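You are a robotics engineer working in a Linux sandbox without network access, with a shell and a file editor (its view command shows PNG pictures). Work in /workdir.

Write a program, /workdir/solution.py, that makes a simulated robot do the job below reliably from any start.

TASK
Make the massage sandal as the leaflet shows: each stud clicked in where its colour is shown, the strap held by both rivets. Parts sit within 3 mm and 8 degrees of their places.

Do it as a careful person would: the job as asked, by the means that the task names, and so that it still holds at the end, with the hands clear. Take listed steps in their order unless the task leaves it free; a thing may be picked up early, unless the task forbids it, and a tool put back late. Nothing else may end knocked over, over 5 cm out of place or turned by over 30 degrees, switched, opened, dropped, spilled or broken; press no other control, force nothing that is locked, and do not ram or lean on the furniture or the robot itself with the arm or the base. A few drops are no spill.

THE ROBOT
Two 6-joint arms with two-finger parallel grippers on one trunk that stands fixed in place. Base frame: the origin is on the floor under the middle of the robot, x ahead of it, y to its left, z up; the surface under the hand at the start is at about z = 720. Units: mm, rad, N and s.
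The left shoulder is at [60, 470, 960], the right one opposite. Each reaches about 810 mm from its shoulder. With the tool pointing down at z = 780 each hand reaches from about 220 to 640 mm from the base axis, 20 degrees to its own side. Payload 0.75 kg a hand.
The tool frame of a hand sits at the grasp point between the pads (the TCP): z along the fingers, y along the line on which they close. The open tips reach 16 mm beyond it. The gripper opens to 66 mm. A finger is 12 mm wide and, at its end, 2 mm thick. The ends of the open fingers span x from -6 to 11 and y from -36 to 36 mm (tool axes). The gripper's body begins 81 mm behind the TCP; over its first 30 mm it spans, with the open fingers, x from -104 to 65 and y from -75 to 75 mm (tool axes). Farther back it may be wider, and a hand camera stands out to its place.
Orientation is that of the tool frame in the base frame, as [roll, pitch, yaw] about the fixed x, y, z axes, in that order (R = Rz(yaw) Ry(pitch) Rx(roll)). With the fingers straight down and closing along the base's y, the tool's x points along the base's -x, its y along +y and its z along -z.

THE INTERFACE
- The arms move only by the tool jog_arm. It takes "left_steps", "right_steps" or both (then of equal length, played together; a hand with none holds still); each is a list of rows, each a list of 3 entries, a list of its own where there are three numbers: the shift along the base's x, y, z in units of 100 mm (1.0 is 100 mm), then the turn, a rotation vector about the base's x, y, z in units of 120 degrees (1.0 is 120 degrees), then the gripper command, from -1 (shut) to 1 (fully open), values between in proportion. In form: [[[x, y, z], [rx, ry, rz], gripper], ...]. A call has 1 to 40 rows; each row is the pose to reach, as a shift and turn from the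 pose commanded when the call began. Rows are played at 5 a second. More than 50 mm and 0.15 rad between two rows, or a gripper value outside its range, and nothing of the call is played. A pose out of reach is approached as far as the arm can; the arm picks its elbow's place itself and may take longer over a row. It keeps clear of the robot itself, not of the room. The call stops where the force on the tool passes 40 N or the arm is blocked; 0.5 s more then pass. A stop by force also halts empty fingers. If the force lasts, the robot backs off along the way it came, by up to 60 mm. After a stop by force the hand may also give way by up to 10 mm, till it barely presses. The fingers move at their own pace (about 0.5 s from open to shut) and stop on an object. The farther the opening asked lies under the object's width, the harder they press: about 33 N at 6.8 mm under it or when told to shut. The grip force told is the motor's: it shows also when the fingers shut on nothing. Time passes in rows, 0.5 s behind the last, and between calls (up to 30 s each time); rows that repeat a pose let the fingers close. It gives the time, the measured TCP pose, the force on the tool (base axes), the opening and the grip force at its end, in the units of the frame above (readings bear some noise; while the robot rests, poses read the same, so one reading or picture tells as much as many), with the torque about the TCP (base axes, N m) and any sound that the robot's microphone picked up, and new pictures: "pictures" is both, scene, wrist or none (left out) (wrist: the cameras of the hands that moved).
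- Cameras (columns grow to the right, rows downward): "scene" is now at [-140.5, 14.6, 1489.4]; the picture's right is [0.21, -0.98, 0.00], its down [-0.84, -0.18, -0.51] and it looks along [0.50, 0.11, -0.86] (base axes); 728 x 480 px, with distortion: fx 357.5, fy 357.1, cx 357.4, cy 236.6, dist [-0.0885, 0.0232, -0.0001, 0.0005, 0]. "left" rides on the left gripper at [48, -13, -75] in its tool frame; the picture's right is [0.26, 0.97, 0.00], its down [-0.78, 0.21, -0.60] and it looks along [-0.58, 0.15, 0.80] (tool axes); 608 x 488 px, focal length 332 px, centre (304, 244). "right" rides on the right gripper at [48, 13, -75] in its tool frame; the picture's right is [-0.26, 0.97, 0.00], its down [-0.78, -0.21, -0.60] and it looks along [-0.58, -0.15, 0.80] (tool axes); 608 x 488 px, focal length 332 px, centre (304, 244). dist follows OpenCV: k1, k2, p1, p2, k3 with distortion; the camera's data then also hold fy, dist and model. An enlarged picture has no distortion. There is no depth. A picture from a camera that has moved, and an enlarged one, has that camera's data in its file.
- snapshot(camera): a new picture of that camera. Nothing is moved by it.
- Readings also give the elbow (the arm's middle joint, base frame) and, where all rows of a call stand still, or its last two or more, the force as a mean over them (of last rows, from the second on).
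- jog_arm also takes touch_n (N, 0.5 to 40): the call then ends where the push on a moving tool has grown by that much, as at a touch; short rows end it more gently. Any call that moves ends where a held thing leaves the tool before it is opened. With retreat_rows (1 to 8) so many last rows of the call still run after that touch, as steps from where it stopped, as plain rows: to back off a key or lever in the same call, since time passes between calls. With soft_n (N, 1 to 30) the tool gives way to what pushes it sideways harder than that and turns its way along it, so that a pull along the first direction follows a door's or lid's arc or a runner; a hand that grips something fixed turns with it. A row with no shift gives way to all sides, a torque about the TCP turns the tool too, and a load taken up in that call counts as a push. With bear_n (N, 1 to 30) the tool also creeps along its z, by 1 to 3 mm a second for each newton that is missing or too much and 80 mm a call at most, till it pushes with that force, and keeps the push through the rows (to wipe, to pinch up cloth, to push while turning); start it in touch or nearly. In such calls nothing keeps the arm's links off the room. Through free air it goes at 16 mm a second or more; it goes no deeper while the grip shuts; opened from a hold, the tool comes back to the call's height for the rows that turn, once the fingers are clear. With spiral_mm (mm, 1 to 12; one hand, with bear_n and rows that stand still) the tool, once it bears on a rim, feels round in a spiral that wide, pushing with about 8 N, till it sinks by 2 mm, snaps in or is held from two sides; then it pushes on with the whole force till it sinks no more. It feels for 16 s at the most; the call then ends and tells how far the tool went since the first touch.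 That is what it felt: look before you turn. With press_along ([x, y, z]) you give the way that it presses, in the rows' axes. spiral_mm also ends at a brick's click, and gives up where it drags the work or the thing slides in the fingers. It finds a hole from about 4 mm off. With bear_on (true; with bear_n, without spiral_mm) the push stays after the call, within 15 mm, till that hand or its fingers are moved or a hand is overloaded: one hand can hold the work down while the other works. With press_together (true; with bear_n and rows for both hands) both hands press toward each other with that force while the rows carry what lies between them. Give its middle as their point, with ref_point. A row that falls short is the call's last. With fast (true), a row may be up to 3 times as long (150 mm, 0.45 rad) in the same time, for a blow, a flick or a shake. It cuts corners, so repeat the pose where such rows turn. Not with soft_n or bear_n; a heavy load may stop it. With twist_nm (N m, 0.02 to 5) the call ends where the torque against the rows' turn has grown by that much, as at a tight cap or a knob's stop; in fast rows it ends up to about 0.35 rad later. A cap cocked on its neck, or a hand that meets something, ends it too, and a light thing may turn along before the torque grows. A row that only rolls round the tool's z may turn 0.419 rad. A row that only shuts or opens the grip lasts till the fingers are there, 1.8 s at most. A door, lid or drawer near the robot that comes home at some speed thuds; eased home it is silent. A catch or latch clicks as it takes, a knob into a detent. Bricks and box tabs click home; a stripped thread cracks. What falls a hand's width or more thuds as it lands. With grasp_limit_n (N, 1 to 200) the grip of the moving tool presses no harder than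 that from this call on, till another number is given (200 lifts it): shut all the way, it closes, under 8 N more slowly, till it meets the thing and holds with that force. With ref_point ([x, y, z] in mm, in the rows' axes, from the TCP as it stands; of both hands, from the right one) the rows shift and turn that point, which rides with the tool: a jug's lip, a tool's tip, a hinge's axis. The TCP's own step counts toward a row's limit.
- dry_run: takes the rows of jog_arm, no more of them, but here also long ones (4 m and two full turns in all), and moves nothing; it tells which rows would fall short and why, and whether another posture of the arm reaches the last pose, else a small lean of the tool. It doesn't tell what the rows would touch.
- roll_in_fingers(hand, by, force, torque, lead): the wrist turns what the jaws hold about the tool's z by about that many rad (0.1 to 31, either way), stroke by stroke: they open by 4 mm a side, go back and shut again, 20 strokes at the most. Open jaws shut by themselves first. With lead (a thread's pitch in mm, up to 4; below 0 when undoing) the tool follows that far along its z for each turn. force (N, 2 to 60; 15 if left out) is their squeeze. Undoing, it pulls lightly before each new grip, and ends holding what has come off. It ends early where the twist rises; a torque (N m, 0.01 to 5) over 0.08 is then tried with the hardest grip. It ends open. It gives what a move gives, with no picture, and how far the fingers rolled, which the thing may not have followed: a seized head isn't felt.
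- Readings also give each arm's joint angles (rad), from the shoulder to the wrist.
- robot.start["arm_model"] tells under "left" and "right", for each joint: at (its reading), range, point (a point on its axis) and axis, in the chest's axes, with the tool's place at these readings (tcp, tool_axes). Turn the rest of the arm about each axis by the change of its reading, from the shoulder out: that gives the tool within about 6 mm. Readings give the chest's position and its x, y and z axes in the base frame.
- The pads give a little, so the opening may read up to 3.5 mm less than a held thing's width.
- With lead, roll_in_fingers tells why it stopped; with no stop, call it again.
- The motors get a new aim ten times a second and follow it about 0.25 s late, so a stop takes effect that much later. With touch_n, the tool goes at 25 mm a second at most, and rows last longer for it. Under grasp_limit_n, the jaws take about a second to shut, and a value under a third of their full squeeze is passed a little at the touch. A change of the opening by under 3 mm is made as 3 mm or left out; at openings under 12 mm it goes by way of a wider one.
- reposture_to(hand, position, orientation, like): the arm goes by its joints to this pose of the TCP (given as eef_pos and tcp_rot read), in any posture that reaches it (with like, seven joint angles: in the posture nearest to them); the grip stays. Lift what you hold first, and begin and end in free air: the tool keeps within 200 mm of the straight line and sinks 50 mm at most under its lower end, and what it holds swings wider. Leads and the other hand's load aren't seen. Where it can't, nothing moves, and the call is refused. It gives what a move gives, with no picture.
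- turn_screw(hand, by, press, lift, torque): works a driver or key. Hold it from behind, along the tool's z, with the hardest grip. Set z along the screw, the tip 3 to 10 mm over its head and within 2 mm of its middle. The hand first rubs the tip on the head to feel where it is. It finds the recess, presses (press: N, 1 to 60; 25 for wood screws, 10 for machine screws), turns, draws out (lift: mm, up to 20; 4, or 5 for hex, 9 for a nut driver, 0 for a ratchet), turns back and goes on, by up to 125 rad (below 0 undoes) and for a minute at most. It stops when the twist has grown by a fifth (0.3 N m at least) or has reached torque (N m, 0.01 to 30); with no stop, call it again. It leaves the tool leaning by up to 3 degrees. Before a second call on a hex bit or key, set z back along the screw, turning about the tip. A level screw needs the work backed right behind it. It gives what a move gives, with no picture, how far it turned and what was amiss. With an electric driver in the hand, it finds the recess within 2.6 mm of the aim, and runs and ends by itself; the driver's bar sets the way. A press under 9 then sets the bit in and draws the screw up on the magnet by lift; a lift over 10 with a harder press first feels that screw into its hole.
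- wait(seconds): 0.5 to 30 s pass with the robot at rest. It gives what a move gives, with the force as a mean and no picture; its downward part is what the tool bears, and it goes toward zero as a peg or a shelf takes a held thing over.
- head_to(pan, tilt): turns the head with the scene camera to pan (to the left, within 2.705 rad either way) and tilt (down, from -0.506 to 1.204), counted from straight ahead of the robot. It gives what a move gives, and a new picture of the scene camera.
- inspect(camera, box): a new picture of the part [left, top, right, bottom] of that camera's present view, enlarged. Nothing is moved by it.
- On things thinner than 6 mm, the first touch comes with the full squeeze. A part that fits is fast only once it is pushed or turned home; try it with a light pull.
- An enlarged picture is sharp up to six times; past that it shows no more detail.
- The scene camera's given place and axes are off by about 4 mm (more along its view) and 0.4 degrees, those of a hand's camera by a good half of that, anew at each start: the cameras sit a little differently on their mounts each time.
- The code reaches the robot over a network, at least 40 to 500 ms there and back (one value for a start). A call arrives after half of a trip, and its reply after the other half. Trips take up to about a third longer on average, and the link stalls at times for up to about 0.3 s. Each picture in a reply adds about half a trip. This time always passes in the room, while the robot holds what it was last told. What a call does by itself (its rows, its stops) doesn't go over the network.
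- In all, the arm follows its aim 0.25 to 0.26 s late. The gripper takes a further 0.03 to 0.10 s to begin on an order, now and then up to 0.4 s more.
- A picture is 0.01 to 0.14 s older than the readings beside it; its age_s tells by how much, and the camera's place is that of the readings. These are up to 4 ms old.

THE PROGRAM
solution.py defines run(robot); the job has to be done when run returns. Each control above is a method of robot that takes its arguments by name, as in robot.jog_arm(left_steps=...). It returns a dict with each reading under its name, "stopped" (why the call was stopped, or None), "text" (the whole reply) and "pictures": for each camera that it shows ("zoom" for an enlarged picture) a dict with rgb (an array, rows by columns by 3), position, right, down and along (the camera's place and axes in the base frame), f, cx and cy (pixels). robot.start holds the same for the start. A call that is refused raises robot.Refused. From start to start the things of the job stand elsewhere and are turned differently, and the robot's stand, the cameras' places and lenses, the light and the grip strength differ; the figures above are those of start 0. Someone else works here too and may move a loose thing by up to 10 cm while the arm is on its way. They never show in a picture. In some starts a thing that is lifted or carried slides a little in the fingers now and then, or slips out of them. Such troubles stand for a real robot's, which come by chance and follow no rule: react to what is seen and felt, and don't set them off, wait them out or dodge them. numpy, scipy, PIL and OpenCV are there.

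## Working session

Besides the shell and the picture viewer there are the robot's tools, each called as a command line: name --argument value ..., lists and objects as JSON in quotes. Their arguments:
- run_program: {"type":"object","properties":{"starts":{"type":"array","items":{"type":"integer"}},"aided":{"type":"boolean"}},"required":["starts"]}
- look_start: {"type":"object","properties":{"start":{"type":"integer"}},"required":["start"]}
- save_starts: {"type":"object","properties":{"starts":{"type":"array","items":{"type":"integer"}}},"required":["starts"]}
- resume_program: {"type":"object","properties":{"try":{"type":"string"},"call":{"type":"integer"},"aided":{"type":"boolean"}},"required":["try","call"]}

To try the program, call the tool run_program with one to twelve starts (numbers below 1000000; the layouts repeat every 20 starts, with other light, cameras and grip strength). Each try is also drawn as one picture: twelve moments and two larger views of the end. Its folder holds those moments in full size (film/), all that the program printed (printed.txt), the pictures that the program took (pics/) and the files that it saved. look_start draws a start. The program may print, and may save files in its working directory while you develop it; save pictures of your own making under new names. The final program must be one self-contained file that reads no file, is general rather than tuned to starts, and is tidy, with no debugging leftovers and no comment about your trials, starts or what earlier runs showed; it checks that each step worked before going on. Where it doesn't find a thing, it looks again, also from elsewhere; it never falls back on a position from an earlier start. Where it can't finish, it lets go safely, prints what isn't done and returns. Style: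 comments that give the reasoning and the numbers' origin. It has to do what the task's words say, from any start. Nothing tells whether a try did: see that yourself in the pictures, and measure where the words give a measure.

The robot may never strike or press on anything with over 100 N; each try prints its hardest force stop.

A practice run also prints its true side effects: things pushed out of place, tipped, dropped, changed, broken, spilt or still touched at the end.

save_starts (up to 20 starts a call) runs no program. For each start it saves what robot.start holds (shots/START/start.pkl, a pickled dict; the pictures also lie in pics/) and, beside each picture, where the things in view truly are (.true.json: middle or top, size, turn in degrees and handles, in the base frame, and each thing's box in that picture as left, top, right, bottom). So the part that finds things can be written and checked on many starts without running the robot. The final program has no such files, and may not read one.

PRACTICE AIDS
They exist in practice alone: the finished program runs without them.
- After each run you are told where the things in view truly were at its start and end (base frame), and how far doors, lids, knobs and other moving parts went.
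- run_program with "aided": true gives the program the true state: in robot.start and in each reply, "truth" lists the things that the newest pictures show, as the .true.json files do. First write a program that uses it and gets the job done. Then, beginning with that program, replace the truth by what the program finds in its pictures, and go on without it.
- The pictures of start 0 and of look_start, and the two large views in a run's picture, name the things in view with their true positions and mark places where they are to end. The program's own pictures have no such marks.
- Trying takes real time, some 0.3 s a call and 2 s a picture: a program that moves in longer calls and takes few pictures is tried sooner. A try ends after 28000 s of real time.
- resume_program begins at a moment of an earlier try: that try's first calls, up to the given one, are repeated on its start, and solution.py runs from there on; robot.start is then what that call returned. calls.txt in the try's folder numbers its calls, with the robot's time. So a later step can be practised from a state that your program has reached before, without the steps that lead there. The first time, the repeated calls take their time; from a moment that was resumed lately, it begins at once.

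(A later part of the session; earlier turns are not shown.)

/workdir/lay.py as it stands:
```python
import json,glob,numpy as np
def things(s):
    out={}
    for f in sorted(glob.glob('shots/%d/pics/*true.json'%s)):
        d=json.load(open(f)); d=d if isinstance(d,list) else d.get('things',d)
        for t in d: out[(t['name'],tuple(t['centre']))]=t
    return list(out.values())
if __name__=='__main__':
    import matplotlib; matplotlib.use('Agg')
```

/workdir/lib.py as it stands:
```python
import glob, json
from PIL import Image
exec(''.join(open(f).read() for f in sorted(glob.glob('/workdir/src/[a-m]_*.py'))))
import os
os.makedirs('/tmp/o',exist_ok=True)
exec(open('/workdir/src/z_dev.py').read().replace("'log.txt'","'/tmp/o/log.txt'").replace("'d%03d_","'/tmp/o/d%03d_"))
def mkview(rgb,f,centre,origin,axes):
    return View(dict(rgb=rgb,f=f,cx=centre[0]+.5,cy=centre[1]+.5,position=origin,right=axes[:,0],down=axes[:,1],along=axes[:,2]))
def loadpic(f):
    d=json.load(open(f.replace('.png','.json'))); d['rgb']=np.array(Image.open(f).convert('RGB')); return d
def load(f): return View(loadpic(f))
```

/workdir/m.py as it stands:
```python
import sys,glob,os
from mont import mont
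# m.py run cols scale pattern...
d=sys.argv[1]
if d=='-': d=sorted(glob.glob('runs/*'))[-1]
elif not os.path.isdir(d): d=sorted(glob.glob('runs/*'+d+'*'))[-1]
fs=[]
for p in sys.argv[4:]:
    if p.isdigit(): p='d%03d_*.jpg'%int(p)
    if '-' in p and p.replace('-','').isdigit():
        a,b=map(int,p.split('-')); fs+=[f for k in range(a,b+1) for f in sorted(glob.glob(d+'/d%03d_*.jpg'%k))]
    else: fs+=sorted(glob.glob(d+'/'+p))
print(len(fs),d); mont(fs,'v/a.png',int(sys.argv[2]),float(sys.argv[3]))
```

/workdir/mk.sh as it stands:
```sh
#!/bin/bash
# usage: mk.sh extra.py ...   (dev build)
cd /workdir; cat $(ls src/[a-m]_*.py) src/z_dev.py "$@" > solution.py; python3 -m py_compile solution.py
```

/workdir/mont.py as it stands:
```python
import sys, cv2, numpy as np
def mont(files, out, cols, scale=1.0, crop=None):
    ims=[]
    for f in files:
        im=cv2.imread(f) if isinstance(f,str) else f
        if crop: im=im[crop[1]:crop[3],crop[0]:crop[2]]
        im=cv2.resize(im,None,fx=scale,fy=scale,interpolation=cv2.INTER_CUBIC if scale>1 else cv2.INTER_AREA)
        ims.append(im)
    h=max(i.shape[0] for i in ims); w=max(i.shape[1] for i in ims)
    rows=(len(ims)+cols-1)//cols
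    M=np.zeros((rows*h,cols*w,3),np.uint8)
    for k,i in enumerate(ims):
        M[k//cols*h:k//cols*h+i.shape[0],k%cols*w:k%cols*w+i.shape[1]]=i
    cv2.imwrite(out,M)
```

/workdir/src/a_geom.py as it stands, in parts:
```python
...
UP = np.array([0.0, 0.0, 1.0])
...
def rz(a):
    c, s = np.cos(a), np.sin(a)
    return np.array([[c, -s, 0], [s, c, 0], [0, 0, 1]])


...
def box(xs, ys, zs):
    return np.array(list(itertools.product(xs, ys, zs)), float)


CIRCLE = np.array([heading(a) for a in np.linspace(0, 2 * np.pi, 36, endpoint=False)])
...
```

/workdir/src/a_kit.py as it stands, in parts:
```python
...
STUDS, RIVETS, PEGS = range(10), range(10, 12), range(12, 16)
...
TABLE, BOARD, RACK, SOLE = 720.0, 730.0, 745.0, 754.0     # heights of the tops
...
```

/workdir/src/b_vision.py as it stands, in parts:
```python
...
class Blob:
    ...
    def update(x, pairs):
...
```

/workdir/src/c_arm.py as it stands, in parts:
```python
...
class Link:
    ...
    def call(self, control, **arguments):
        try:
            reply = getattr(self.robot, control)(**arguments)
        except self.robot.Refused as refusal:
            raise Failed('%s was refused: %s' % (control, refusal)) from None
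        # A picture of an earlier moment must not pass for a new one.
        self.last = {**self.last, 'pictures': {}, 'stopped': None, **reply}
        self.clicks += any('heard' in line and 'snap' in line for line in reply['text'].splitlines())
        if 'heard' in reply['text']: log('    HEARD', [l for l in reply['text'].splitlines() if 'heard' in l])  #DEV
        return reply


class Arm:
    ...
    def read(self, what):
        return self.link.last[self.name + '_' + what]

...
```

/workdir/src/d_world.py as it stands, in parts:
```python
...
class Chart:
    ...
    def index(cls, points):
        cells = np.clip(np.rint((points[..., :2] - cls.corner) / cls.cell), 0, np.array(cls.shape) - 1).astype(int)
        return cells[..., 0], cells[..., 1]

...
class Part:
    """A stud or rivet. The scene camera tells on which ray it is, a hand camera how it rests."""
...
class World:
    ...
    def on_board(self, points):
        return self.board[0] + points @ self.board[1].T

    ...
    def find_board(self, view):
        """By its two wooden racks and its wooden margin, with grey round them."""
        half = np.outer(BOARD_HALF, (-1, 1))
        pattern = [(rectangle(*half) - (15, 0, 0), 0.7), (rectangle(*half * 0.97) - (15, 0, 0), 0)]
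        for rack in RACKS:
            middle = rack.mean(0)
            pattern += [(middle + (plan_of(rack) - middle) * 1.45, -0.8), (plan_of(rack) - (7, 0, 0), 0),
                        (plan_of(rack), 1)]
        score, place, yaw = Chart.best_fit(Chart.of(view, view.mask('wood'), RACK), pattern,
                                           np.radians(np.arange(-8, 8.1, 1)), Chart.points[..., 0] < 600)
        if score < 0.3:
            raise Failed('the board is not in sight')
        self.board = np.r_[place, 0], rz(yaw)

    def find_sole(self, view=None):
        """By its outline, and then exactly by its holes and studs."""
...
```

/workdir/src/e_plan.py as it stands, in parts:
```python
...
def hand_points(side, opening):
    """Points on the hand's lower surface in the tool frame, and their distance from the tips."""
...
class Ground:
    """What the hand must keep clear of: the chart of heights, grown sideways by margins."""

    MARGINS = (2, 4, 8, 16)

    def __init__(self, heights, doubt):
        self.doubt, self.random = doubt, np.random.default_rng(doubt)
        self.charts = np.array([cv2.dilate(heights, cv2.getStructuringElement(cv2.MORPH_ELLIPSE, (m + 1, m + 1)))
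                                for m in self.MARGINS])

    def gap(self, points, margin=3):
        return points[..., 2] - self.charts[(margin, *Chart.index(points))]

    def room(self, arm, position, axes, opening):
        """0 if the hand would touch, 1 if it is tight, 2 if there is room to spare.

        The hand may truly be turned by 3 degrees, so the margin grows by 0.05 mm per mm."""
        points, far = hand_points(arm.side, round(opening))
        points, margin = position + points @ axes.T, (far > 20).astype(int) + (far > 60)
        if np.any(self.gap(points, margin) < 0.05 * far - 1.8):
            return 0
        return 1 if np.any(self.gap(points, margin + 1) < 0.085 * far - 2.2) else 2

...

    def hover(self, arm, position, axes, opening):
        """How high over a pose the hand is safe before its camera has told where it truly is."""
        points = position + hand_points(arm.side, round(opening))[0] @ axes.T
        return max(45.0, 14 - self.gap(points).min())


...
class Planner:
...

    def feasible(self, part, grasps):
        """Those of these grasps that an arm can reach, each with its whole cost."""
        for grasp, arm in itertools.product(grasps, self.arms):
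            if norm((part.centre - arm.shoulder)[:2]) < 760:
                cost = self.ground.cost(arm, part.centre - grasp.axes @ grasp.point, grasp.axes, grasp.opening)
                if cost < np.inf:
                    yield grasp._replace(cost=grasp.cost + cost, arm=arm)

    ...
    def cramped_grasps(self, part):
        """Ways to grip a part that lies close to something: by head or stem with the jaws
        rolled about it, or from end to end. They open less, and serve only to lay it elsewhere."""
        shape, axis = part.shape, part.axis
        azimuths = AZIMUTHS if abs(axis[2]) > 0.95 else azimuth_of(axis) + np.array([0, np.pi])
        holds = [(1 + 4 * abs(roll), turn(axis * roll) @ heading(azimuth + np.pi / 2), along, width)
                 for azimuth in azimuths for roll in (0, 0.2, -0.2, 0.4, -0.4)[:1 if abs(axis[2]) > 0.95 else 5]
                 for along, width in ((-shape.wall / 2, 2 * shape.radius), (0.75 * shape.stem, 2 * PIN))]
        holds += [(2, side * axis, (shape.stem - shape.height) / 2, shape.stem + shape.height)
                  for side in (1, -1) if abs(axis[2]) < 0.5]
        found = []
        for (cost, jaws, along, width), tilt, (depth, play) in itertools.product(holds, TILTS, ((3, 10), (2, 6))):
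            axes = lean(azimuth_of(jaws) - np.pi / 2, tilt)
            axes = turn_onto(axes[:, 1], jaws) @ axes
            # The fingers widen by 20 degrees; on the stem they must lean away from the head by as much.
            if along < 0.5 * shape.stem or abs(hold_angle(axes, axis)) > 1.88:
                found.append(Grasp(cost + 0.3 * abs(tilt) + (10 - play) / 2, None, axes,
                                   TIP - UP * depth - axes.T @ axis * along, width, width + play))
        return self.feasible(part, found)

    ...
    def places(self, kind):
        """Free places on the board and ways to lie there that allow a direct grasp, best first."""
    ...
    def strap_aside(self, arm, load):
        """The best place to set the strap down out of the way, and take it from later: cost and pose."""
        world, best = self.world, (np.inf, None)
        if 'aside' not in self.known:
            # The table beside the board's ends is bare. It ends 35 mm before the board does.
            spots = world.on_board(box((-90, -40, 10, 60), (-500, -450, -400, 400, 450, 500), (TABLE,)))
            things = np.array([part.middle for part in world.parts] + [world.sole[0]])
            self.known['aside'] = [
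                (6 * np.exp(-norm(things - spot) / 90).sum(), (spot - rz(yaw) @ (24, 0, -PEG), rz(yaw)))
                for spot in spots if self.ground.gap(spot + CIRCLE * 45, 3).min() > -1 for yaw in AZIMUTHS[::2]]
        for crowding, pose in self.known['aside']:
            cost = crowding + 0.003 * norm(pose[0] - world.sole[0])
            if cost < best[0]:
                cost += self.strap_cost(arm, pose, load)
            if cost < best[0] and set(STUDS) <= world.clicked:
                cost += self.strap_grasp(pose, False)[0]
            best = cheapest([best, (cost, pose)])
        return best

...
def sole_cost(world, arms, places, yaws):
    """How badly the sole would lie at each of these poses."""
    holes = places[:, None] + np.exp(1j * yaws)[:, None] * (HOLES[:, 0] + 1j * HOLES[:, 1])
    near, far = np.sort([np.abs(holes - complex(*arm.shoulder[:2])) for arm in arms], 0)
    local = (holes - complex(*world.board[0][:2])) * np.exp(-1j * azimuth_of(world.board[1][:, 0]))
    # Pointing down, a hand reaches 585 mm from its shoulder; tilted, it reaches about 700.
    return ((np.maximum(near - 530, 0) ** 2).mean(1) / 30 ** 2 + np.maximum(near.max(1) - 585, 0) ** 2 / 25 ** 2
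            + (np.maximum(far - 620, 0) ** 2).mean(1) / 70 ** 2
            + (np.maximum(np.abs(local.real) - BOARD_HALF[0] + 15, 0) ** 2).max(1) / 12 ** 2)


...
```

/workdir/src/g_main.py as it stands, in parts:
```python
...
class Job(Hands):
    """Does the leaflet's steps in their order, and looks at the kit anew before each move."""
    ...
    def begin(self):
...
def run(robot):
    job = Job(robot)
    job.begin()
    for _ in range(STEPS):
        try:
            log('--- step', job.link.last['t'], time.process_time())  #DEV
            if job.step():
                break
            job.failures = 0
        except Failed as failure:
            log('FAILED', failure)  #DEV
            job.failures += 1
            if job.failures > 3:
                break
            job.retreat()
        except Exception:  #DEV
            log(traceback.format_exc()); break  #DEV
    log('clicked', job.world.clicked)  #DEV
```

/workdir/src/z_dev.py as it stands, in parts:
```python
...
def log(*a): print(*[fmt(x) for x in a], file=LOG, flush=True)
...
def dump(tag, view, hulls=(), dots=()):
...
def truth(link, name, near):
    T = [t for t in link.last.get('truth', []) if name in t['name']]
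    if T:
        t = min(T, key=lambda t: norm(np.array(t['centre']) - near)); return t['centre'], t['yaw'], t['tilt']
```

```bash
cd /workdir && cat > ed.py <<'E'
class Ed:
    def __init__(s,f): s.f='/workdir/'+f; s.s=open(s.f).read()
    def __enter__(s): return s
    def __exit__(s,t,*a):
        if t is None: open(s.f,'w').write(s.s)
    def sub(s,old,new):
        assert s.s.count(old)==1,(s.s.count(old),old); s.s=s.s.replace(old,new)
    def between(s,a,b,new):
        assert s.s.count(a)==1,(s.s.count(a),a)
        i=s.s.index(a); j=s.s.index(b,i) if b else len(s.s); s.s=s.s[:i]+new+s.s[j:]
E
python3 - <<'E'
from ed import Ed
with Ed('src/e_plan.py') as e:
    e.sub("MARGINS = (2, 4, 8, 16)","MARGINS = (0, 2, 4, 8, 16)")
    e.sub("def gap(self, points, margin=3):","def gap(self, points, margin=4):")
    e.between("    def room(self","    def hover(",'''    def tightness(self, arm, position, axes, opening):
        """0 if the hand has room to spare, 2 if it is tight, 6 if it may graze, else infinite.

        The hand may truly be turned by 3 degrees, so the margin grows by 0.05 mm per mm."""
        points, far = hand_points(arm.side, round(opening))
        points, margin = position + points @ axes.T, (far > 20).astype(int) + (far > 60)
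        for more, slope, tightness in ((0, 0.04, np.inf), (1, 0.05, 6), (2, 0.08, 2)):
            if np.any(self.gap(points, margin + more) < slope * far - 2):
                return tightness
        return 0

    def cost(self, arm, position, axes, opening, height=45, tightest=2):
        """How awkward it is to come down to this pose from that height."""
        slack = arm.slack(position, axes)
        if slack > 0:
            slack = min(slack, arm.slack(position + UP * height, axes))
        tightness = self.tightness(arm, position, axes, opening) if slack > 0 else np.inf
        if tightness > tightest:
            return np.inf
        # After failures chance has a say, so that the same way is not tried again and again.
        return 5 * max(0, 1 - slack / 0.35) ** 2 + tightness + min(self.doubt, 3) * self.random.random()

''')
    e.sub("def feasible(self, part, grasps):","def feasible(self, part, grasps, tightest=2):")
    e.sub("grasp.axes, grasp.opening)\n                if cost <","grasp.axes, grasp.opening,\n                                        tightest=tightest)\n                if cost <")
    e.sub("return self.feasible(part, found)","return self.feasible(part, found, 6)")
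    e.sub('''(-500, -450, -400, 400, 450, 500), (TABLE,)))
''','''(-500, -450, -400, 400, 450, 500), (TABLE,)))
            if set(STUDS) <= world.clicked:     # on the board it can pass from arm to arm
                spots = np.r_[spots, world.on_board(box(range(-85, 90, 34), range(-135, 140, 30), (BOARD,)))]
''')
    e.sub("self.ground.gap(spot + CIRCLE * 45, 3).min()","self.ground.gap(spot + CIRCLE * 45).min()")
    e.sub('''    # Pointing down, a hand reaches 585''','''    # A part needs about 38 mm to the sole, here taken as 190 mm between two half circles, to be gripped.
    parts = (np.array([complex(*part.middle[:2]) for part in world.parts]) - places[:, None]) * np.exp(-1j * yaws)[:, None]
    crowding = (np.maximum(48 + 38 - np.abs(parts - np.clip(parts.real, -100, 90)), 0) ** 2).sum(1) / 15 ** 2
    # Pointing down, a hand reaches 585''')
    e.sub("    return ((np.maximum(near - 530, 0) ** 2).mean(1) / 30 ** 2 + np.maximum(near.max(1) - 585, 0) ** 2 / 25 ** 2\n","    return (crowding + (np.maximum(near - 530, 0) ** 2).mean(1) / 30 ** 2\n            + np.maximum(near.max(1) - 585, 0) ** 2 / 25 ** 2")
    e.sub("/ 25 ** 2            + (np.maximum(far","/ 25 ** 2 + (np.maximum(far")
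E
grep -n "gap(" src/*.py | cut -c1-170
export OMP_NUM_THREADS=1; (python3 t_plan.py 1 0 1 2 3 4 5 6 7 8 9 > /tmp/p0.txt 2>&1 &  python3 t_plan.py 1 10 11 12 13 14 15 16 17 18 19 > /tmp/p1.txt 2>&1; wait); cat /tmp/p0.txt /tmp/p1.txt | sed -E 's/[LR](re|bl|ye)[+-][0-9]+>(lay|[0-9]\([0-3]\)) //g' | cut -c1-520
```

```text
src/e_plan.py:30:    def gap(self, points, margin=4):
src/e_plan.py:40:            if np.any(self.gap(points, margin + more) < slope * far - 2):
src/e_plan.py:58:        return max(45.0, 14 - self.gap(points).min())
src/e_plan.py:190:                if self.ground.gap(spot + CIRCLE * 10).min() < -1:
src/e_plan.py:251:                for spot in spots if self.ground.gap(spot + CIRCLE * 45).min() > -1 for yaw in AZIMUTHS[::2]]
src/e_plan.py:302:                if self.ground.gap(position - arm.offset + points @ axes.T).min() > (13 if k in (0, len(path) - 1) else 25):
0 12 Lstrap>aside TOW(420,148,-36|3) Rye-70[head r11 p10]>lay Lstrap>sole Rbr+70>lay Lbr+50>11(1) Rbr-90>lay Lbr+50>10(2) OK 41s
1 12 Rstrap>aside TOW(359,-18,-134|0) Rstrap>sole Rbr-60>lay Lbr+50>11(0) Rbr-100[head r0 p10]>lay Lbr+50>10(3) OK 28s
2 12 Lstrap>aside TOW(363,12,-46|1) Lstrap>aside Rstrap>sole Rbr+20>11(0) Rbr-100[head r-11 p10]>lay Lbr+50>10(2) OK 23s
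3 12 Rstrap>aside TOW(347,-187,-54|3) TOW(343,-126,-56|1) Rstrap>sole Rbr-110>lay Rbr+50>10(0) Rbr+50>11(0) OK 43s
4 12 TOW(393,-75,-4|1) Rye+110[stem r0 p10]>lay Lstrap>aside Rstrap>sole Rbr+30>11(0) Rbr+80>lay Rbr+50>10(0) OK 24s
5 12 Rstrap>aside TOW(395,-57,-63|1) Rstrap>sole Rbr-100>lay Rbr+50>11(2) Rbr+80>lay Rbr+50>10(6) OK 37s
6 12 Rstrap>aside TOW(404,-47,-51|1) Rstrap>sole Rbr+50>11(1) Rbr+40>10(4) OK 24s
7 12 Rstrap>aside TOW(386,-88,-212|1) Rstrap>sole Rbr-110>lay Rbr+50>10(0) Rbr+80>lay Rbr+50>11(1) OK 29s
8 12 Lstrap>aside TOW(397,-131,-127|2) Lye-80[head r11 p6]>lay Lstrap>aside Rstrap>sole Rbr-20>10(1) Rbr+60>lay Lbr+50>11(2) OK 45s
9 12 TOW(446,-157,-174|4) Rstrap>aside TOW(405,-67,-238|1) Rstrap>sole Rbr+50>11(0) Rbr+80>lay Rbr+50>10(0) OK 51s
10 12 Lstrap>aside TOW(354,79,124|1) Rye-80[head r-11 p10]>lay Lstrap>sole Rbr+120[stem r0 p10]>lay Rbr+50>10(0) Rbr+79[end r0 p10]>lay Rbr+50>11(3) OK 21s
11 11 TOW(391,-65,-4|2) Rye-110[stem r0 p10]>lay Lye+39[end r0 p10]>lay Rstrap>sole Rbr+30>11(0) FAIL no part that is still needed can be taken [] 29s
12 12 Lstrap>aside TOW(367,43,-35|2) TOW(337,-27,-84|0) Lye-53[end r0 p10]>lay Lstrap>aside Rstrap>sole Rbr+20>11(1) Rbr+130[stem r22 p10]>lay Lbr+50>10(0) OK 33s
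13 12 Rstrap>aside TOW(394,-115,-11|1) Rstrap>sole Rbr+60>lay Rbr+50>11(0) Rbr-120[stem r0 p10]>lay Rbr+50>10(0) OK 42s
14 12 TOW(390,105,-16|1) Lstrap>sole Rbr+50>11(3) Rbr+50>lay Lbr+50>10(0) OK 19s
15 12 Rstrap>aside TOW(365,-57,-42|0) Rye+50[head r22 p6]>6(0) Rstrap>sole Rbr+60>lay Rbr+50>11(0) Rbr-130>lay Rbr+50>10(1) OK 54s
16 12 TOW(385,-111,-27|1) Lye+70[head r22 p6]>lay Rstrap>sole Rbr+70>lay Rbr+50>10(0) Rbr+50[head r-11 p6]>11(0) OK 26s
17 12 Rstrap>aside TOW(355,83,-47|1) Rye+114[stem r0 p10]>lay Rstrap>sole Rbr+50>11(4) Rbr+50>lay Lbr+50>10(2) OK 24s
18 11 TOW(388,86,-16|2) Rye+80[head r-11 p10]>lay Lstrap>aside FAIL no part that is still needed can be taken [('brass', [396.0, -149.0, 736.0], [-0.9, -0.5, -0.0]), ('brass', [329.0, -202.0, 736.0], [-0.5, 0.9, -0.0])] 14s
19 12 Rstrap>aside TOW(377,-29,-32|1) Rstrap>sole Rbr+20>11(0) Rbr-120[stem r0 p10]>lay Rbr+50>10(2) OK 30s
```

```bash
cd /workdir && head -5 runs/020_start1/calls.txt | cut -c1-200; tail -3 runs/020_start1/calls.txt | cut -c1-200; ls runs/020_start1 | grep -v '^d0' ; python3 - <<'E'
from ed import Ed
with Ed('src/z_dev.py') as e:
    e.s+='''def freeze(x):
    if isinstance(x, (Link, Arm)) and freeze.depth > 0: return ('REF', getattr(x, 'name', 'link'))
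    if isinstance(x, View): return ('OBJ', 'View', {k: v for k, v in x.__dict__.items() if k in ('f', 'centre', 'size', 'origin', 'axes')})
    if type(x).__module__ == Part.__module__ and hasattr(x, '__dict__'):
        freeze.depth += 1; d = {k: freeze(v) for k, v in x.__dict__.items()}; freeze.depth -= 1
        return ('OBJ', type(x).__name__, d)
    return [freeze(v) for v in x] if isinstance(x, list) else x
freeze.depth = 0
def thaw(x, refs):
    if isinstance(x, tuple) and len(x) and isinstance(x[0], str) and x[0] == 'REF': return refs[x[1]]
    if isinstance(x, tuple) and len(x) and isinstance(x[0], str) and x[0] == 'OBJ':
        o = object.__new__(globals()[x[1]]); o.__dict__.update({k: thaw(v, refs) for k, v in x[2].items()}); return o
    return [thaw(v, refs) for v in x] if isinstance(x, list) else x
CALLS = [0]
def checkpoint(job):
    last = {k: v for k, v in job.link.last.items() if k not in ('pictures', 'truth')}
    pickle.dump((CALLS[0], last, job.link.clicks, freeze(job), [freeze(a) for a in job.arms]), open('ck%d.pkl' % CALLS[0], 'wb'))
    log('--- step at call', CALLS[0], 't', job.link.last['t'], 'cpu', time.process_time())
RESUME = None
def restored(robot):
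    import base64
    CALLS[0], last, clicks, j, arms = pickle.loads(base64.b64decode(RESUME))
    robot.start = {**last, **robot.start}
    job = Job(robot); job.link.clicks = clicks
    refs = {'link': job.link, **{a.name: a for a in job.arms}}
    for a, f in zip(job.arms, arms): a.__dict__.update(thaw(f, refs).__dict__)
    old = thaw(j, refs).__dict__; job.world.__dict__.update(old.pop('world').__dict__); job.__dict__.update(old)
    parts, job.world.parts = job.world.parts, []
    for p in parts:
        q = Part(p.kind, p.middle, p.ray, p.level); q.__dict__.update(p.__dict__); job.world.parts.append(q)
    return job
'''
with Ed('src/c_arm.py') as e:
    e.sub("        try:\n            reply = getattr","        CALLS[0] += 1  #DEV\n        try:\n            reply = getattr")
with Ed('src/g_main.py') as e:
    e.sub("    job = Job(robot)\n    job.begin()\n","    job = restored(robot) if RESUME else Job(robot)\n    if not RESUME: job.begin()\n")
    e.sub("log('--- step', job.link.last['t'], time.process_time())  #DEV","checkpoint(job)  #DEV")
with Ed('src/d_world.py') as e:
    e.sub("        self.board = np.r_[place, 0], rz(yaw)\n","        self.board = np.r_[place, 0], rz(yaw)\n        log('board', score, place, np.degrees(yaw), truth(self.link, 'board', self.board[0]))  #DEV\n")
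E
cat > rs.sh <<'E'
#!/bin/bash
# usage: rs.sh run call steps [extra.py]  -> dev build that resumes from that checkpoint
cd /workdir; d=$(ls -d runs/*$1* | tail -1)
echo "RESUME = '$(base64 -w0 $d/ck$2.pkl)'
STEPS = $3" > exp/_r.py; ./mk.sh exp/_r.py $4; echo $d
E
chmod +x rs.sh; echo "STEPS = 50" > exp/full.py; ./mk.sh exp/full.py
```

```text
1 3.9 s jog_arm
2 4.2 s snapshot
3 10.6 s jog_arm
4 10.8 s snapshot
5 12.4 s head_to
137 240.1 s jog_arm
138 241.5 s jog_arm
139 243.3 s jog_arm
calls.txt
film
film.png
log.txt
pics
printed.txt
solution.py
```

run_program --starts '[1]' --aided true

```text
start 1: the program ran to its end; ended at 312 s after 178 calls; force stops 1, the hardest at 44 N; side effects: massage board is still touched; picture: runs/022_start1/film.png
truly, at the start (base frame, mm): wooden sandal sole middle [472.0, 0.0, 742.0], turned -90.0 degrees; black sandal strap middle [339.0, 54.0, 763.0], turned -18.0 degrees; large red massage stud middle [420.0, 210.0, 747.0], turned -90.0 degrees; medium yellow massage stud middle [370.0, 260.0, 746.0], turned -90.0 degrees; small blue massage stud middle [420.0, -210.0, 746.0], turned -90.0 degrees; large red massage stud middle [540.0, -210.0, 740.0], turned 88.0 degrees; medium yellow massage stud middle [537.0, 178.0, 738.0], turned -80.0 degrees; small blue massage stud middle [384.0, 155.0, 736.0], turned 49.0 degrees; medium yellow massage stud middle [517.0, -245.0, 738.0], turned -35.0 degrees; large red massage stud middle [488.0, 319.0, 741.0], turned 81.0 degrees; medium yellow massage stud middle [434.0, -305.0, 738.0], turned 5.0 degrees; small blue massage stud middle [420.0, 260.0, 746.0], turned -90.0 degrees; brass rivet middle [335.0, -180.0, 736.0], turned 5.0 degrees; brass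 rivet middle [310.0, -242.0, 736.0], turned 19.0 degrees; grey work board middle [410.0, 0.0, 732.0], turned -90.0 degrees
truly, at the end (base frame, mm): wooden sandal sole middle [358.0, -12.0, 742.0], turned -130.0 degrees; black sandal strap middle [308.0, 495.0, 753.0], turned 27.0 degrees; large red massage stud middle [420.0, 210.0, 747.0], turned -90.0 degrees; medium yellow massage stud middle [370.0, 260.0, 746.0], turned -90.0 degrees; small blue massage stud middle [288.0, -102.0, 755.0], turned 165.0 degrees; medium yellow massage stud middle [537.0, 178.0, 738.0], turned -80.0 degrees; small blue massage stud middle [384.0, 155.0, 737.0], turned 49.0 degrees; medium yellow massage stud middle [517.0, -245.0, 738.0], turned -35.0 degrees; large red massage stud middle [488.0, 319.0, 741.0], turned 81.0 degrees; medium yellow massage stud middle [434.0, -305.0, 738.0], turned 5.0 degrees; small blue massage stud middle [420.0, 260.0, 746.0], turned -90.0 degrees; brass rivet middle [335.0, -180.0, 736.0], turned 5.0 degrees; brass rivet middle [310.0, -242.0, 736.0], turned 19.0 degrees; cream brush cup middle [610.0, -370.0, 768.0], turned -90.0 degrees; steel dish for used swabs middle [600.0, -500.0, 729.0], turned -2.0 degrees; grey work board middle [410.0, 0.0, 732.0], turned -90.0 degrees
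```

```bash
cd /workdir && grep -v "  miss\|    d[0-9]" runs/022_start1/log.txt | cut -c1-230 | sed -n '1,8p;/^SET/,$p'
```

```text
calibrate left [-1.66, 0.86, 0.52] 54
calibrate right [2.03, -1.37, -1.62] 60
--- step at call 5 t 12.4 cpu 0.7
board 0.63 [412.0, 0.0] 0.0 None
sole 0.89 16 16 [473.7, -0.7, 753.2] [0.2, 0.1, -89.8] ([472.0, 0.0, 742.0], -90.0, 0)
   strap fits [(1249, 340), (1212, 160)] [np.float64(0.4735376044568245), np.float64(0.21982758620689655)]
strap [346.3, 54.2, 755.3] [2.1, 2.6, -17.5] ([339.0, 54.0, 763.0], -18.0, 0)
parts [('re', 494, 321, 739), ('re', 419, 209, 754), ('re', 541, -208, 738), ('bl', 383, 156, 739), ('bl', 420, -206, 754), ('bl', 419, 259, 754), ('ye', 369, 258, 754), ('ye', 518, -244, 739), ('ye', 436, -300, 739), ('ye', 541, 
SET blue 9 True 9.22 ([479.0, -114.0, 755.0], 164.0, 1)
--- step at call 68 t 131.0 cpu 5.77
board 0.64 [410.0, 0.0] 1.0 None
sole 0.88 16 16 [473.7, -0.5, 753.3] [0.2, 0.0, -89.6] ([472.0, 0.0, 742.0], -90.0, 0)
   strap fits [(1247, 340), (1211, 160)] [np.float64(0.47790055248618785), np.float64(0.2145922746781116)]
strap [346.3, 54.2, 755.4] [1.9, 2.8, -17.7] ([339.0, 54.0, 763.0], -18.0, 0)
parts [('re', 422, 210, 750), ('re', 489, 319, 744), ('re', 540, -207, 740), ('bl', 385, 156, 736), ('bl', 422, 260, 750), ('ye', 372, 260, 750), ('ye', 437, -300, 738), ('ye', 519, -244, 738), ('ye', 542, 179, 738), ('br', 338, -
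sole cost [12.0]
tow? () [(8.0, 'right', 9)]
tow? ('strap',) [(10.7, 'right', 9)]
PICK STRAP right 2.87 [-0.18, 0.41, -0.9]
    arrived right [-5.7, -5.5, -22.0] [-1.36, 1.23, -0.07]
    strap 9.95 [-5.1, -2.8, 7.6] [-6.8, -2.4, -0.6]
FAILED the strap is not where it was
--- step at call 79 t 156.4 cpu 8.23
board 0.63 [410.0, 0.0] 0.0 None
sole 0.88 16 16 [473.7, -0.5, 753.3] [0.2, 0.0, -89.6] ([472.0, 0.0, 742.0], -90.0, 0)
   strap fits [(1249, 340), (1212, 160)] [np.float64(0.4626038781163435), np.float64(0.22413793103448276)]
strap [346.2, 54.2, 755.5] [2.1, 2.7, -17.5] ([339.0, 54.0, 763.0], -18.0, 0)
parts [('re', 489, 319, 744), ('re', 422, 210, 750), ('re', 540, -207, 740), ('bl', 385, 156, 736), ('bl', 422, 260, 750), ('ye', 372, 260, 750), ('ye', 437, -300, 738), ('ye', 542, 179, 738), ('ye', 519, -244, 738), ('br', 338, -
sole cost [12.0]
tow? () [(7.9, 'right', 9)]
tow? ('strap',) [(10.6, 'right', 9)]
PICK STRAP left 3.45 [-0.18, -0.41, -0.9]
    arrived left [-5.4, 1.7, -14.1] [0.44, 1.78, 0.56]
    strap 20.79 [-6.8, -5.7, 13.2] [-2.61, -1.76, 1.23]
    strap 17.47 [0.67, 0.49, -0.71] [0.71, 0.11, -0.11]
    strap 28.06 [0.38, 0.07, -0.3] [-0.35, 0.21, -0.06]
  [shut] 186.3 [358.0, 50.8, 788.9] F [-2.7, 2.2, 8.3] w 50.2  
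    strap 21.53 [-0.86, 0.57, 0.38] [0.08, 0.38, -0.16]
    load [0.31, -0.94, -0.81] [0.5, 0.81, -0.05]
ASIDE 3.2 [299.2, 488.0, 727.0]
    arrived left [2.3, -10.3, 21.7] [-0.67, -1.43, -0.48]
  [stood] 200.7 [329.0, 506.3, 781.8] F [0.1, 0.5, 4.6] w 50.2  
--- step at call 103 t 203.8 cpu 11.08
board 0.63 [410.0, 0.0] 0.0 None
sole 0.88 16 16 [473.7, -0.5, 753.3] [0.2, 0.0, -89.6] ([472.0, 0.0, 742.0], -90.0, 0)
   strap fits [(1100, 90), (981, 270)] [np.float64(0.17689530685920576), np.float64(0.15151515151515152)]
FAILED the strap is not in sight
--- step at call 107 t 209.2 cpu 12.47
board 0.63 [410.0, 0.0] 0.0 None
sole 0.88 16 16 [473.7, -0.5, 753.3] [0.2, 0.0, -89.6] ([472.0, 0.0, 742.0], -90.0, 0)
   strap fits [(1099, 90), (981, 270)] [np.float64(0.2158273381294964), np.float64(0.15454545454545454)]
FAILED the strap is not in sight
--- step at call 110 t 209.2 cpu 13.83
board 0.63 [410.0, 0.0] 0.0 None
sole 0.88 16 16 [473.7, -0.5, 753.3] [0.2, 0.0, -89.6] ([472.0, 0.0, 742.0], -90.0, 0)
   strap fits [(1100, 90), (980, 270)] [np.float64(0.2446043165467626), np.float64(0.1702127659574468)]
FAILED the strap is not in sight
--- step at call 113 t 209.2 cpu 15.13
board 0.63 [410.0, 0.0] 0.0 None
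sole 0.88 16 16 [473.7, -0.5, 753.3] [0.2, 0.0, -89.6] ([472.0, 0.0, 742.0], -90.0, 0)
   strap fits [(1099, 90), (980, 270)] [np.float64(0.25089605734767023), np.float64(0.14156626506024098)]
strap [581.4, -478.6, 750.2] [4.7, 7.3, 83.5] ([308.0, 495.0, 753.0], 27.0, 0)
parts [('re', 489, 319, 744), ('re', 422, 210, 750), ('re', 540, -207, 740), ('bl', 385, 156, 736), ('bl', 422, 260, 750), ('ye', 372, 260, 750), ('ye', 437, -300, 738), ('ye', 542, 179, 738), ('ye', 519, -244, 738), ('br', 338, -
sole cost [12.0]
tow? () [(10.6, 'right', 9)]
    arrived right [-7.8, -3.0, -18.8] [-0.87, 1.53, -0.23]
    part [-2.9, -3.4, 0.0] [0.03, 0.06, -1.0] [77.0, 0.0] [77.0, 0.0]
    part [0.61, 0.62, -0.29] [0.03, 0.05, -1.0] [67.0, 7.0] [66.0, 3.0]
    grip miss [1.6, -0.0, 14.0]
    part [0.83, 1.07, -0.37] [0.04, 0.07, -1.0] [66.0, 9.0] [64.0, 1.0]
    grip miss [-1.19, -0.5, -0.18]
    part [0.14, 0.04, -0.12] [0.04, 0.07, -1.0] [66.0, 8.0] [66.0, 1.0]
    grip miss [-0.63, 0.46, -1.56]
    part [0.16, 0.24, 0.1] [0.04, 0.07, -1.0] [66.0, 8.0] [66.0, 1.0]
    grip miss [0.24, -0.21, -0.28]
  [shut] 246.7 [482.1, -111.7, 773.8] F [6.4, 5.2, -0.3] w 11.4  
  [pulled [-127.+91.j  -38. -0.j  -31.-45.j]] 249.5 [430.0, -74.4, 773.6] F [5.0, 2.7, 0.2] w 11.4  
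sole 0.88 14 15 [450.1, 35.2, 753.7] [0.0, 0.0, -104.7] ([449.0, 35.0, 742.0], -105.0, 0)
  [pulled [-107.+59.j  -38. -0.j    4.-87.j]] 253.2 [368.3, -40.2, 773.9] F [4.4, 3.3, -0.5] w 11.4  
sole 0.83 12 14 [421.4, 57.6, 753.9] [0.1, 0.0, -123.1] ([421.0, 57.0, 742.0], -123.0, 0)
  [pulled [-23. +7.j -38. -0.j -21.-62.j]] 256.0 [345.4, -33.1, 774.2] F [3.8, 5.0, 0.4] w 11.4  
sole 0.81 12 14 [409.3, 58.0, 753.9] [0.1, 0.1, -129.8] ([409.0, 57.0, 742.0], -130.0, 0)
  [pulled [-38. -0.j -20.-48.j]] 259.1 [306.6, -33.8, 774.1] F [4.0, 5.9, -0.5] w 11.4  
sole 0.74 11 12 [380.4, 48.4, 753.9] [0.1, 0.1, -136.7] ([380.0, 48.0, 742.0], -137.0, 0)
  [pulled [-12.-77.j]] 263.1 [294.0, -100.4, 779.5] F [2.1, 4.6, -4.3] w 11.4  
sole 0.83 14 14 [360.4, -10.3, 754.0] [-0.5, -1.2, -130.1] ([358.0, -11.0, 745.0], -130.0, 2)
--- step at call 149 t 267.7 cpu 20.32
board 0.63 [414.0, 0.0] 1.0 None
sole 0.87 16 16 [358.3, -10.8, 753.4] [0.0, 0.1, -130.3] ([358.0, -12.0, 742.0], -130.0, 0)
   strap fits [(1090, 90), (968, 270)] [np.float64(0.21631205673758866), np.float64(0.17717717717717718)]
FAILED the strap is not in sight
--- step at call 153 t 276.3 cpu 21.53
board 0.63 [412.0, 0.0] 0.0 None
sole 0.87 16 16 [358.3, -10.8, 753.5] [0.0, 0.1, -130.3] ([358.0, -12.0, 742.0], -130.0, 0)
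   strap fits [(1095, 90), (975, 270)] [np.float64(0.2392857142857143), np.float64(0.16012084592145015)]
FAILED the strap is not in sight
--- step at call 156 t 276.3 cpu 22.74
board 0.64 [414.0, 0.0] 1.0 None
sole 0.87 16 16 [358.3, -10.8, 753.5] [0.0, 0.1, -130.3] ([358.0, -12.0, 742.0], -130.0, 0)
   strap fits [(1089, 90), (968, 270)] [np.float64(0.22377622377622378), np.float64(0.14759036144578314)]
FAILED the strap is not in sight
--- step at call 159 t 276.3 cpu 23.93
board 0.63 [412.0, 0.0] 0.0 None
sole 0.87 16 16 [358.3, -10.8, 753.5] [0.0, 0.1, -130.3] ([358.0, -12.0, 742.0], -130.0, 0)
   strap fits [(1098, 90), (977, 270)] [np.float64(0.25089605734767023), np.float64(0.15501519756838905)]
strap [580.4, -477.9, 751.1] [4.9, 7.2, 83.4] ([308.0, 495.0, 753.0], 27.0, 0)
parts [('re', 489, 319, 744), ('re', 422, 210, 750), ('re', 540, -207, 740), ('bl', 385, 156, 736), ('bl', 422, 260, 750), ('ye', 372, 260, 750), ('ye', 437, -300, 738), ('ye', 519, -244, 738), ('ye', 542, 179, 738), ('br', 338, -
sole cost [0.3]
options [('re', 1.8), ('re', 1.9), ('re', 5.6), ('bl', 3.1), ('bl', 2.4), ('ye', 2.0), ('ye', 0.7), ('ye', 5.8), ('ye', 4.0)]
PICK right yellow [437.9, -306.1, 738.0] [0.07, -1.0, 0.0] tool [0.05, -0.64, -0.77] angle 50.0 width 16 29
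    arrived right [-7.3, -3.1, -10.0] [-0.08, 1.78, -0.37]
    part [0.2, -1.3, 3.7] [0.07, -1.0, 0.02] [76.0, 30.0] [76.0, 30.0]
    part [0.21, 0.69, 0.04] [0.07, -1.0, 0.02] [76.0, 30.0] [76.0, 30.0]
    grip miss [-9.9, -0.1, 10.0]
    part [0.81, -0.4, -1.83] [0.07, -1.0, 0.04] [76.0, 30.0] [69.0, 30.0]
    grip miss [-2.5, -1.4, 4.0]
    STOPPED stopped in row 2 (right hand): the force on the tool passed its limit at 44 N (the readings are from after the stop); the commanded pose is now the measured one
FAILED the right arm was stopped: stopped in row 2 (right hand): the force on the tool passed its limit at 44 N (the reading
clicked {9}
```

View /workdir/runs/022_start1/film.png

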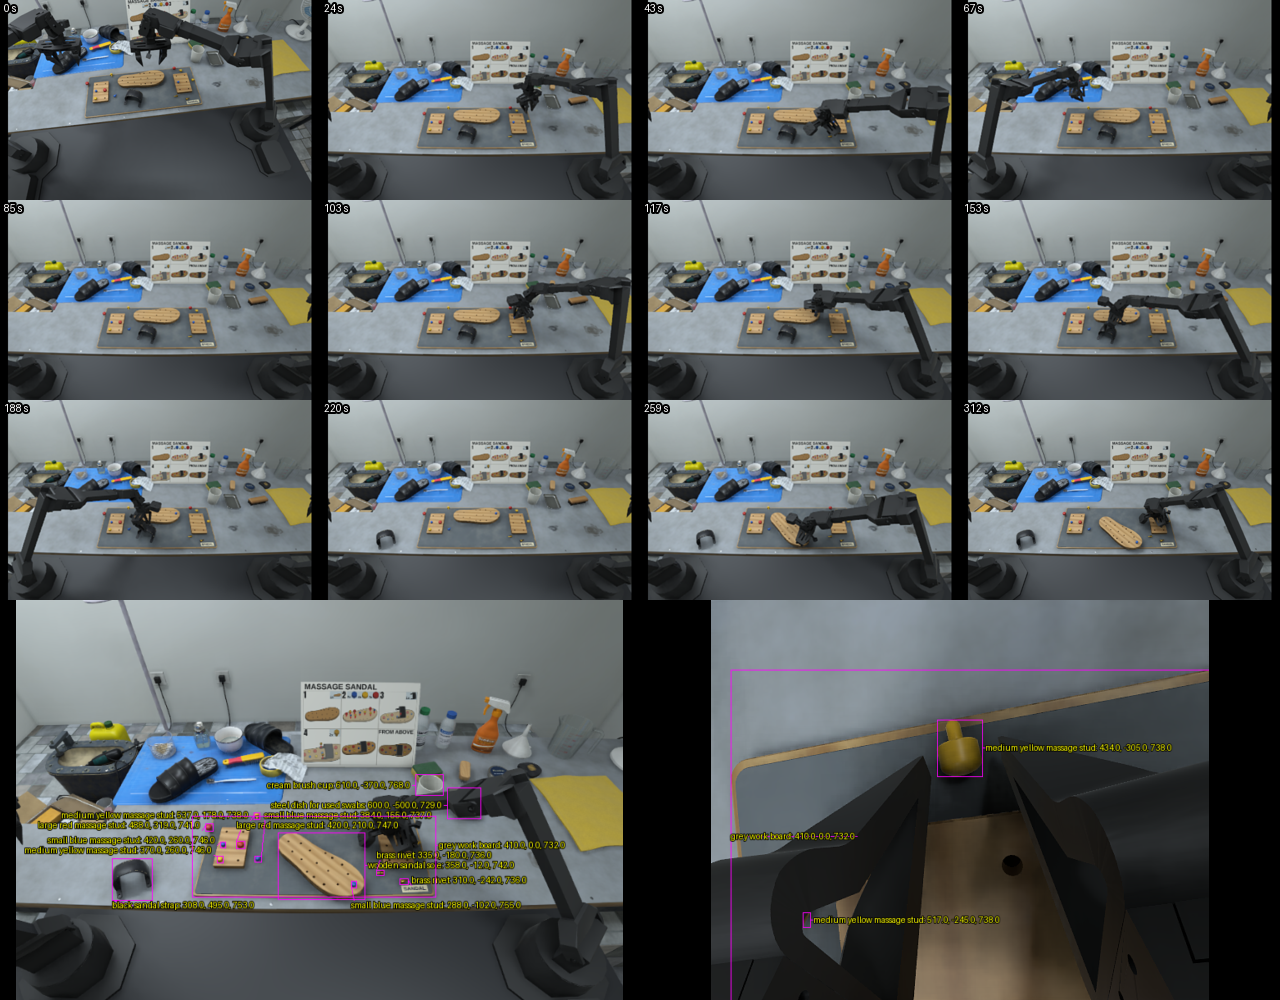

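```bash
cd /workdir && tail -22 runs/022_start1/log.txt | cut -c1-200; grep -n "d[0-9]* strap" runs/022_start1/log.txt | head -12; ls runs/022_start1/d0*part* | tail -3; python3 m.py - 3 0.7 'd*_strap.jpg'
```

```text
parts [('re', 489, 319, 744), ('re', 422, 210, 750), ('re', 540, -207, 740), ('bl', 385, 156, 736), ('bl', 422, 260, 750), ('ye', 372, 260, 750), ('ye', 437, -300, 738), ('ye', 519, -244, 738), ('ye',
sole cost [0.3]
options [('re', 1.8), ('re', 1.9), ('re', 5.6), ('bl', 3.1), ('bl', 2.4), ('ye', 2.0), ('ye', 0.7), ('ye', 5.8), ('ye', 4.0)]
PICK right yellow [437.9, -306.1, 738.0] [0.07, -1.0, 0.0] tool [0.05, -0.64, -0.77] angle 50.0 width 16 29
    arrived right [-7.3, -3.1, -10.0] [-0.08, 1.78, -0.37]
    d54 part
    part [0.2, -1.3, 3.7] [0.07, -1.0, 0.02] [76.0, 30.0] [76.0, 30.0]
      miss [0.3, 1.4, -4.6]
      miss [-0.2, 0.49, -0.02]
    d55 part
    part [0.21, 0.69, 0.04] [0.07, -1.0, 0.02] [76.0, 30.0] [76.0, 30.0]
    grip miss [-9.9, -0.1, 10.0]
      miss [1.92, 0.65, -2.74]
      miss [1.33, 0.29, -2.62]
      miss [0.7, -0.07, -2.81]
    d56 part
    part [0.81, -0.4, -1.83] [0.07, -1.0, 0.04] [76.0, 30.0] [69.0, 30.0]
    grip miss [-2.5, -1.4, 4.0]
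      miss [1.0, -0.4, -4.8]
    STOPPED stopped in row 2 (right hand): the force on the tool passed its limit at 44 N (the readings are from after the stop); the commanded pose is now the measured one
FAILED the right arm was stopped: stopped in row 2 (right hand): the force on the tool passed its limit at 44 N (the reading
clicked {9}
8:    d1 strap
100:    d28 strap
110:    d32 strap 10
118:    d33 strap
128:    d37 strap 21
131:    d38 strap 17
135:    d39 strap 28
138:    d40 strap 22
165:    d41 strap
227:    d50 strap
runs/022_start1/d054_part.jpg
runs/022_start1/d055_part.jpg
runs/022_start1/d056_part.jpg
10 runs/022_start1
```

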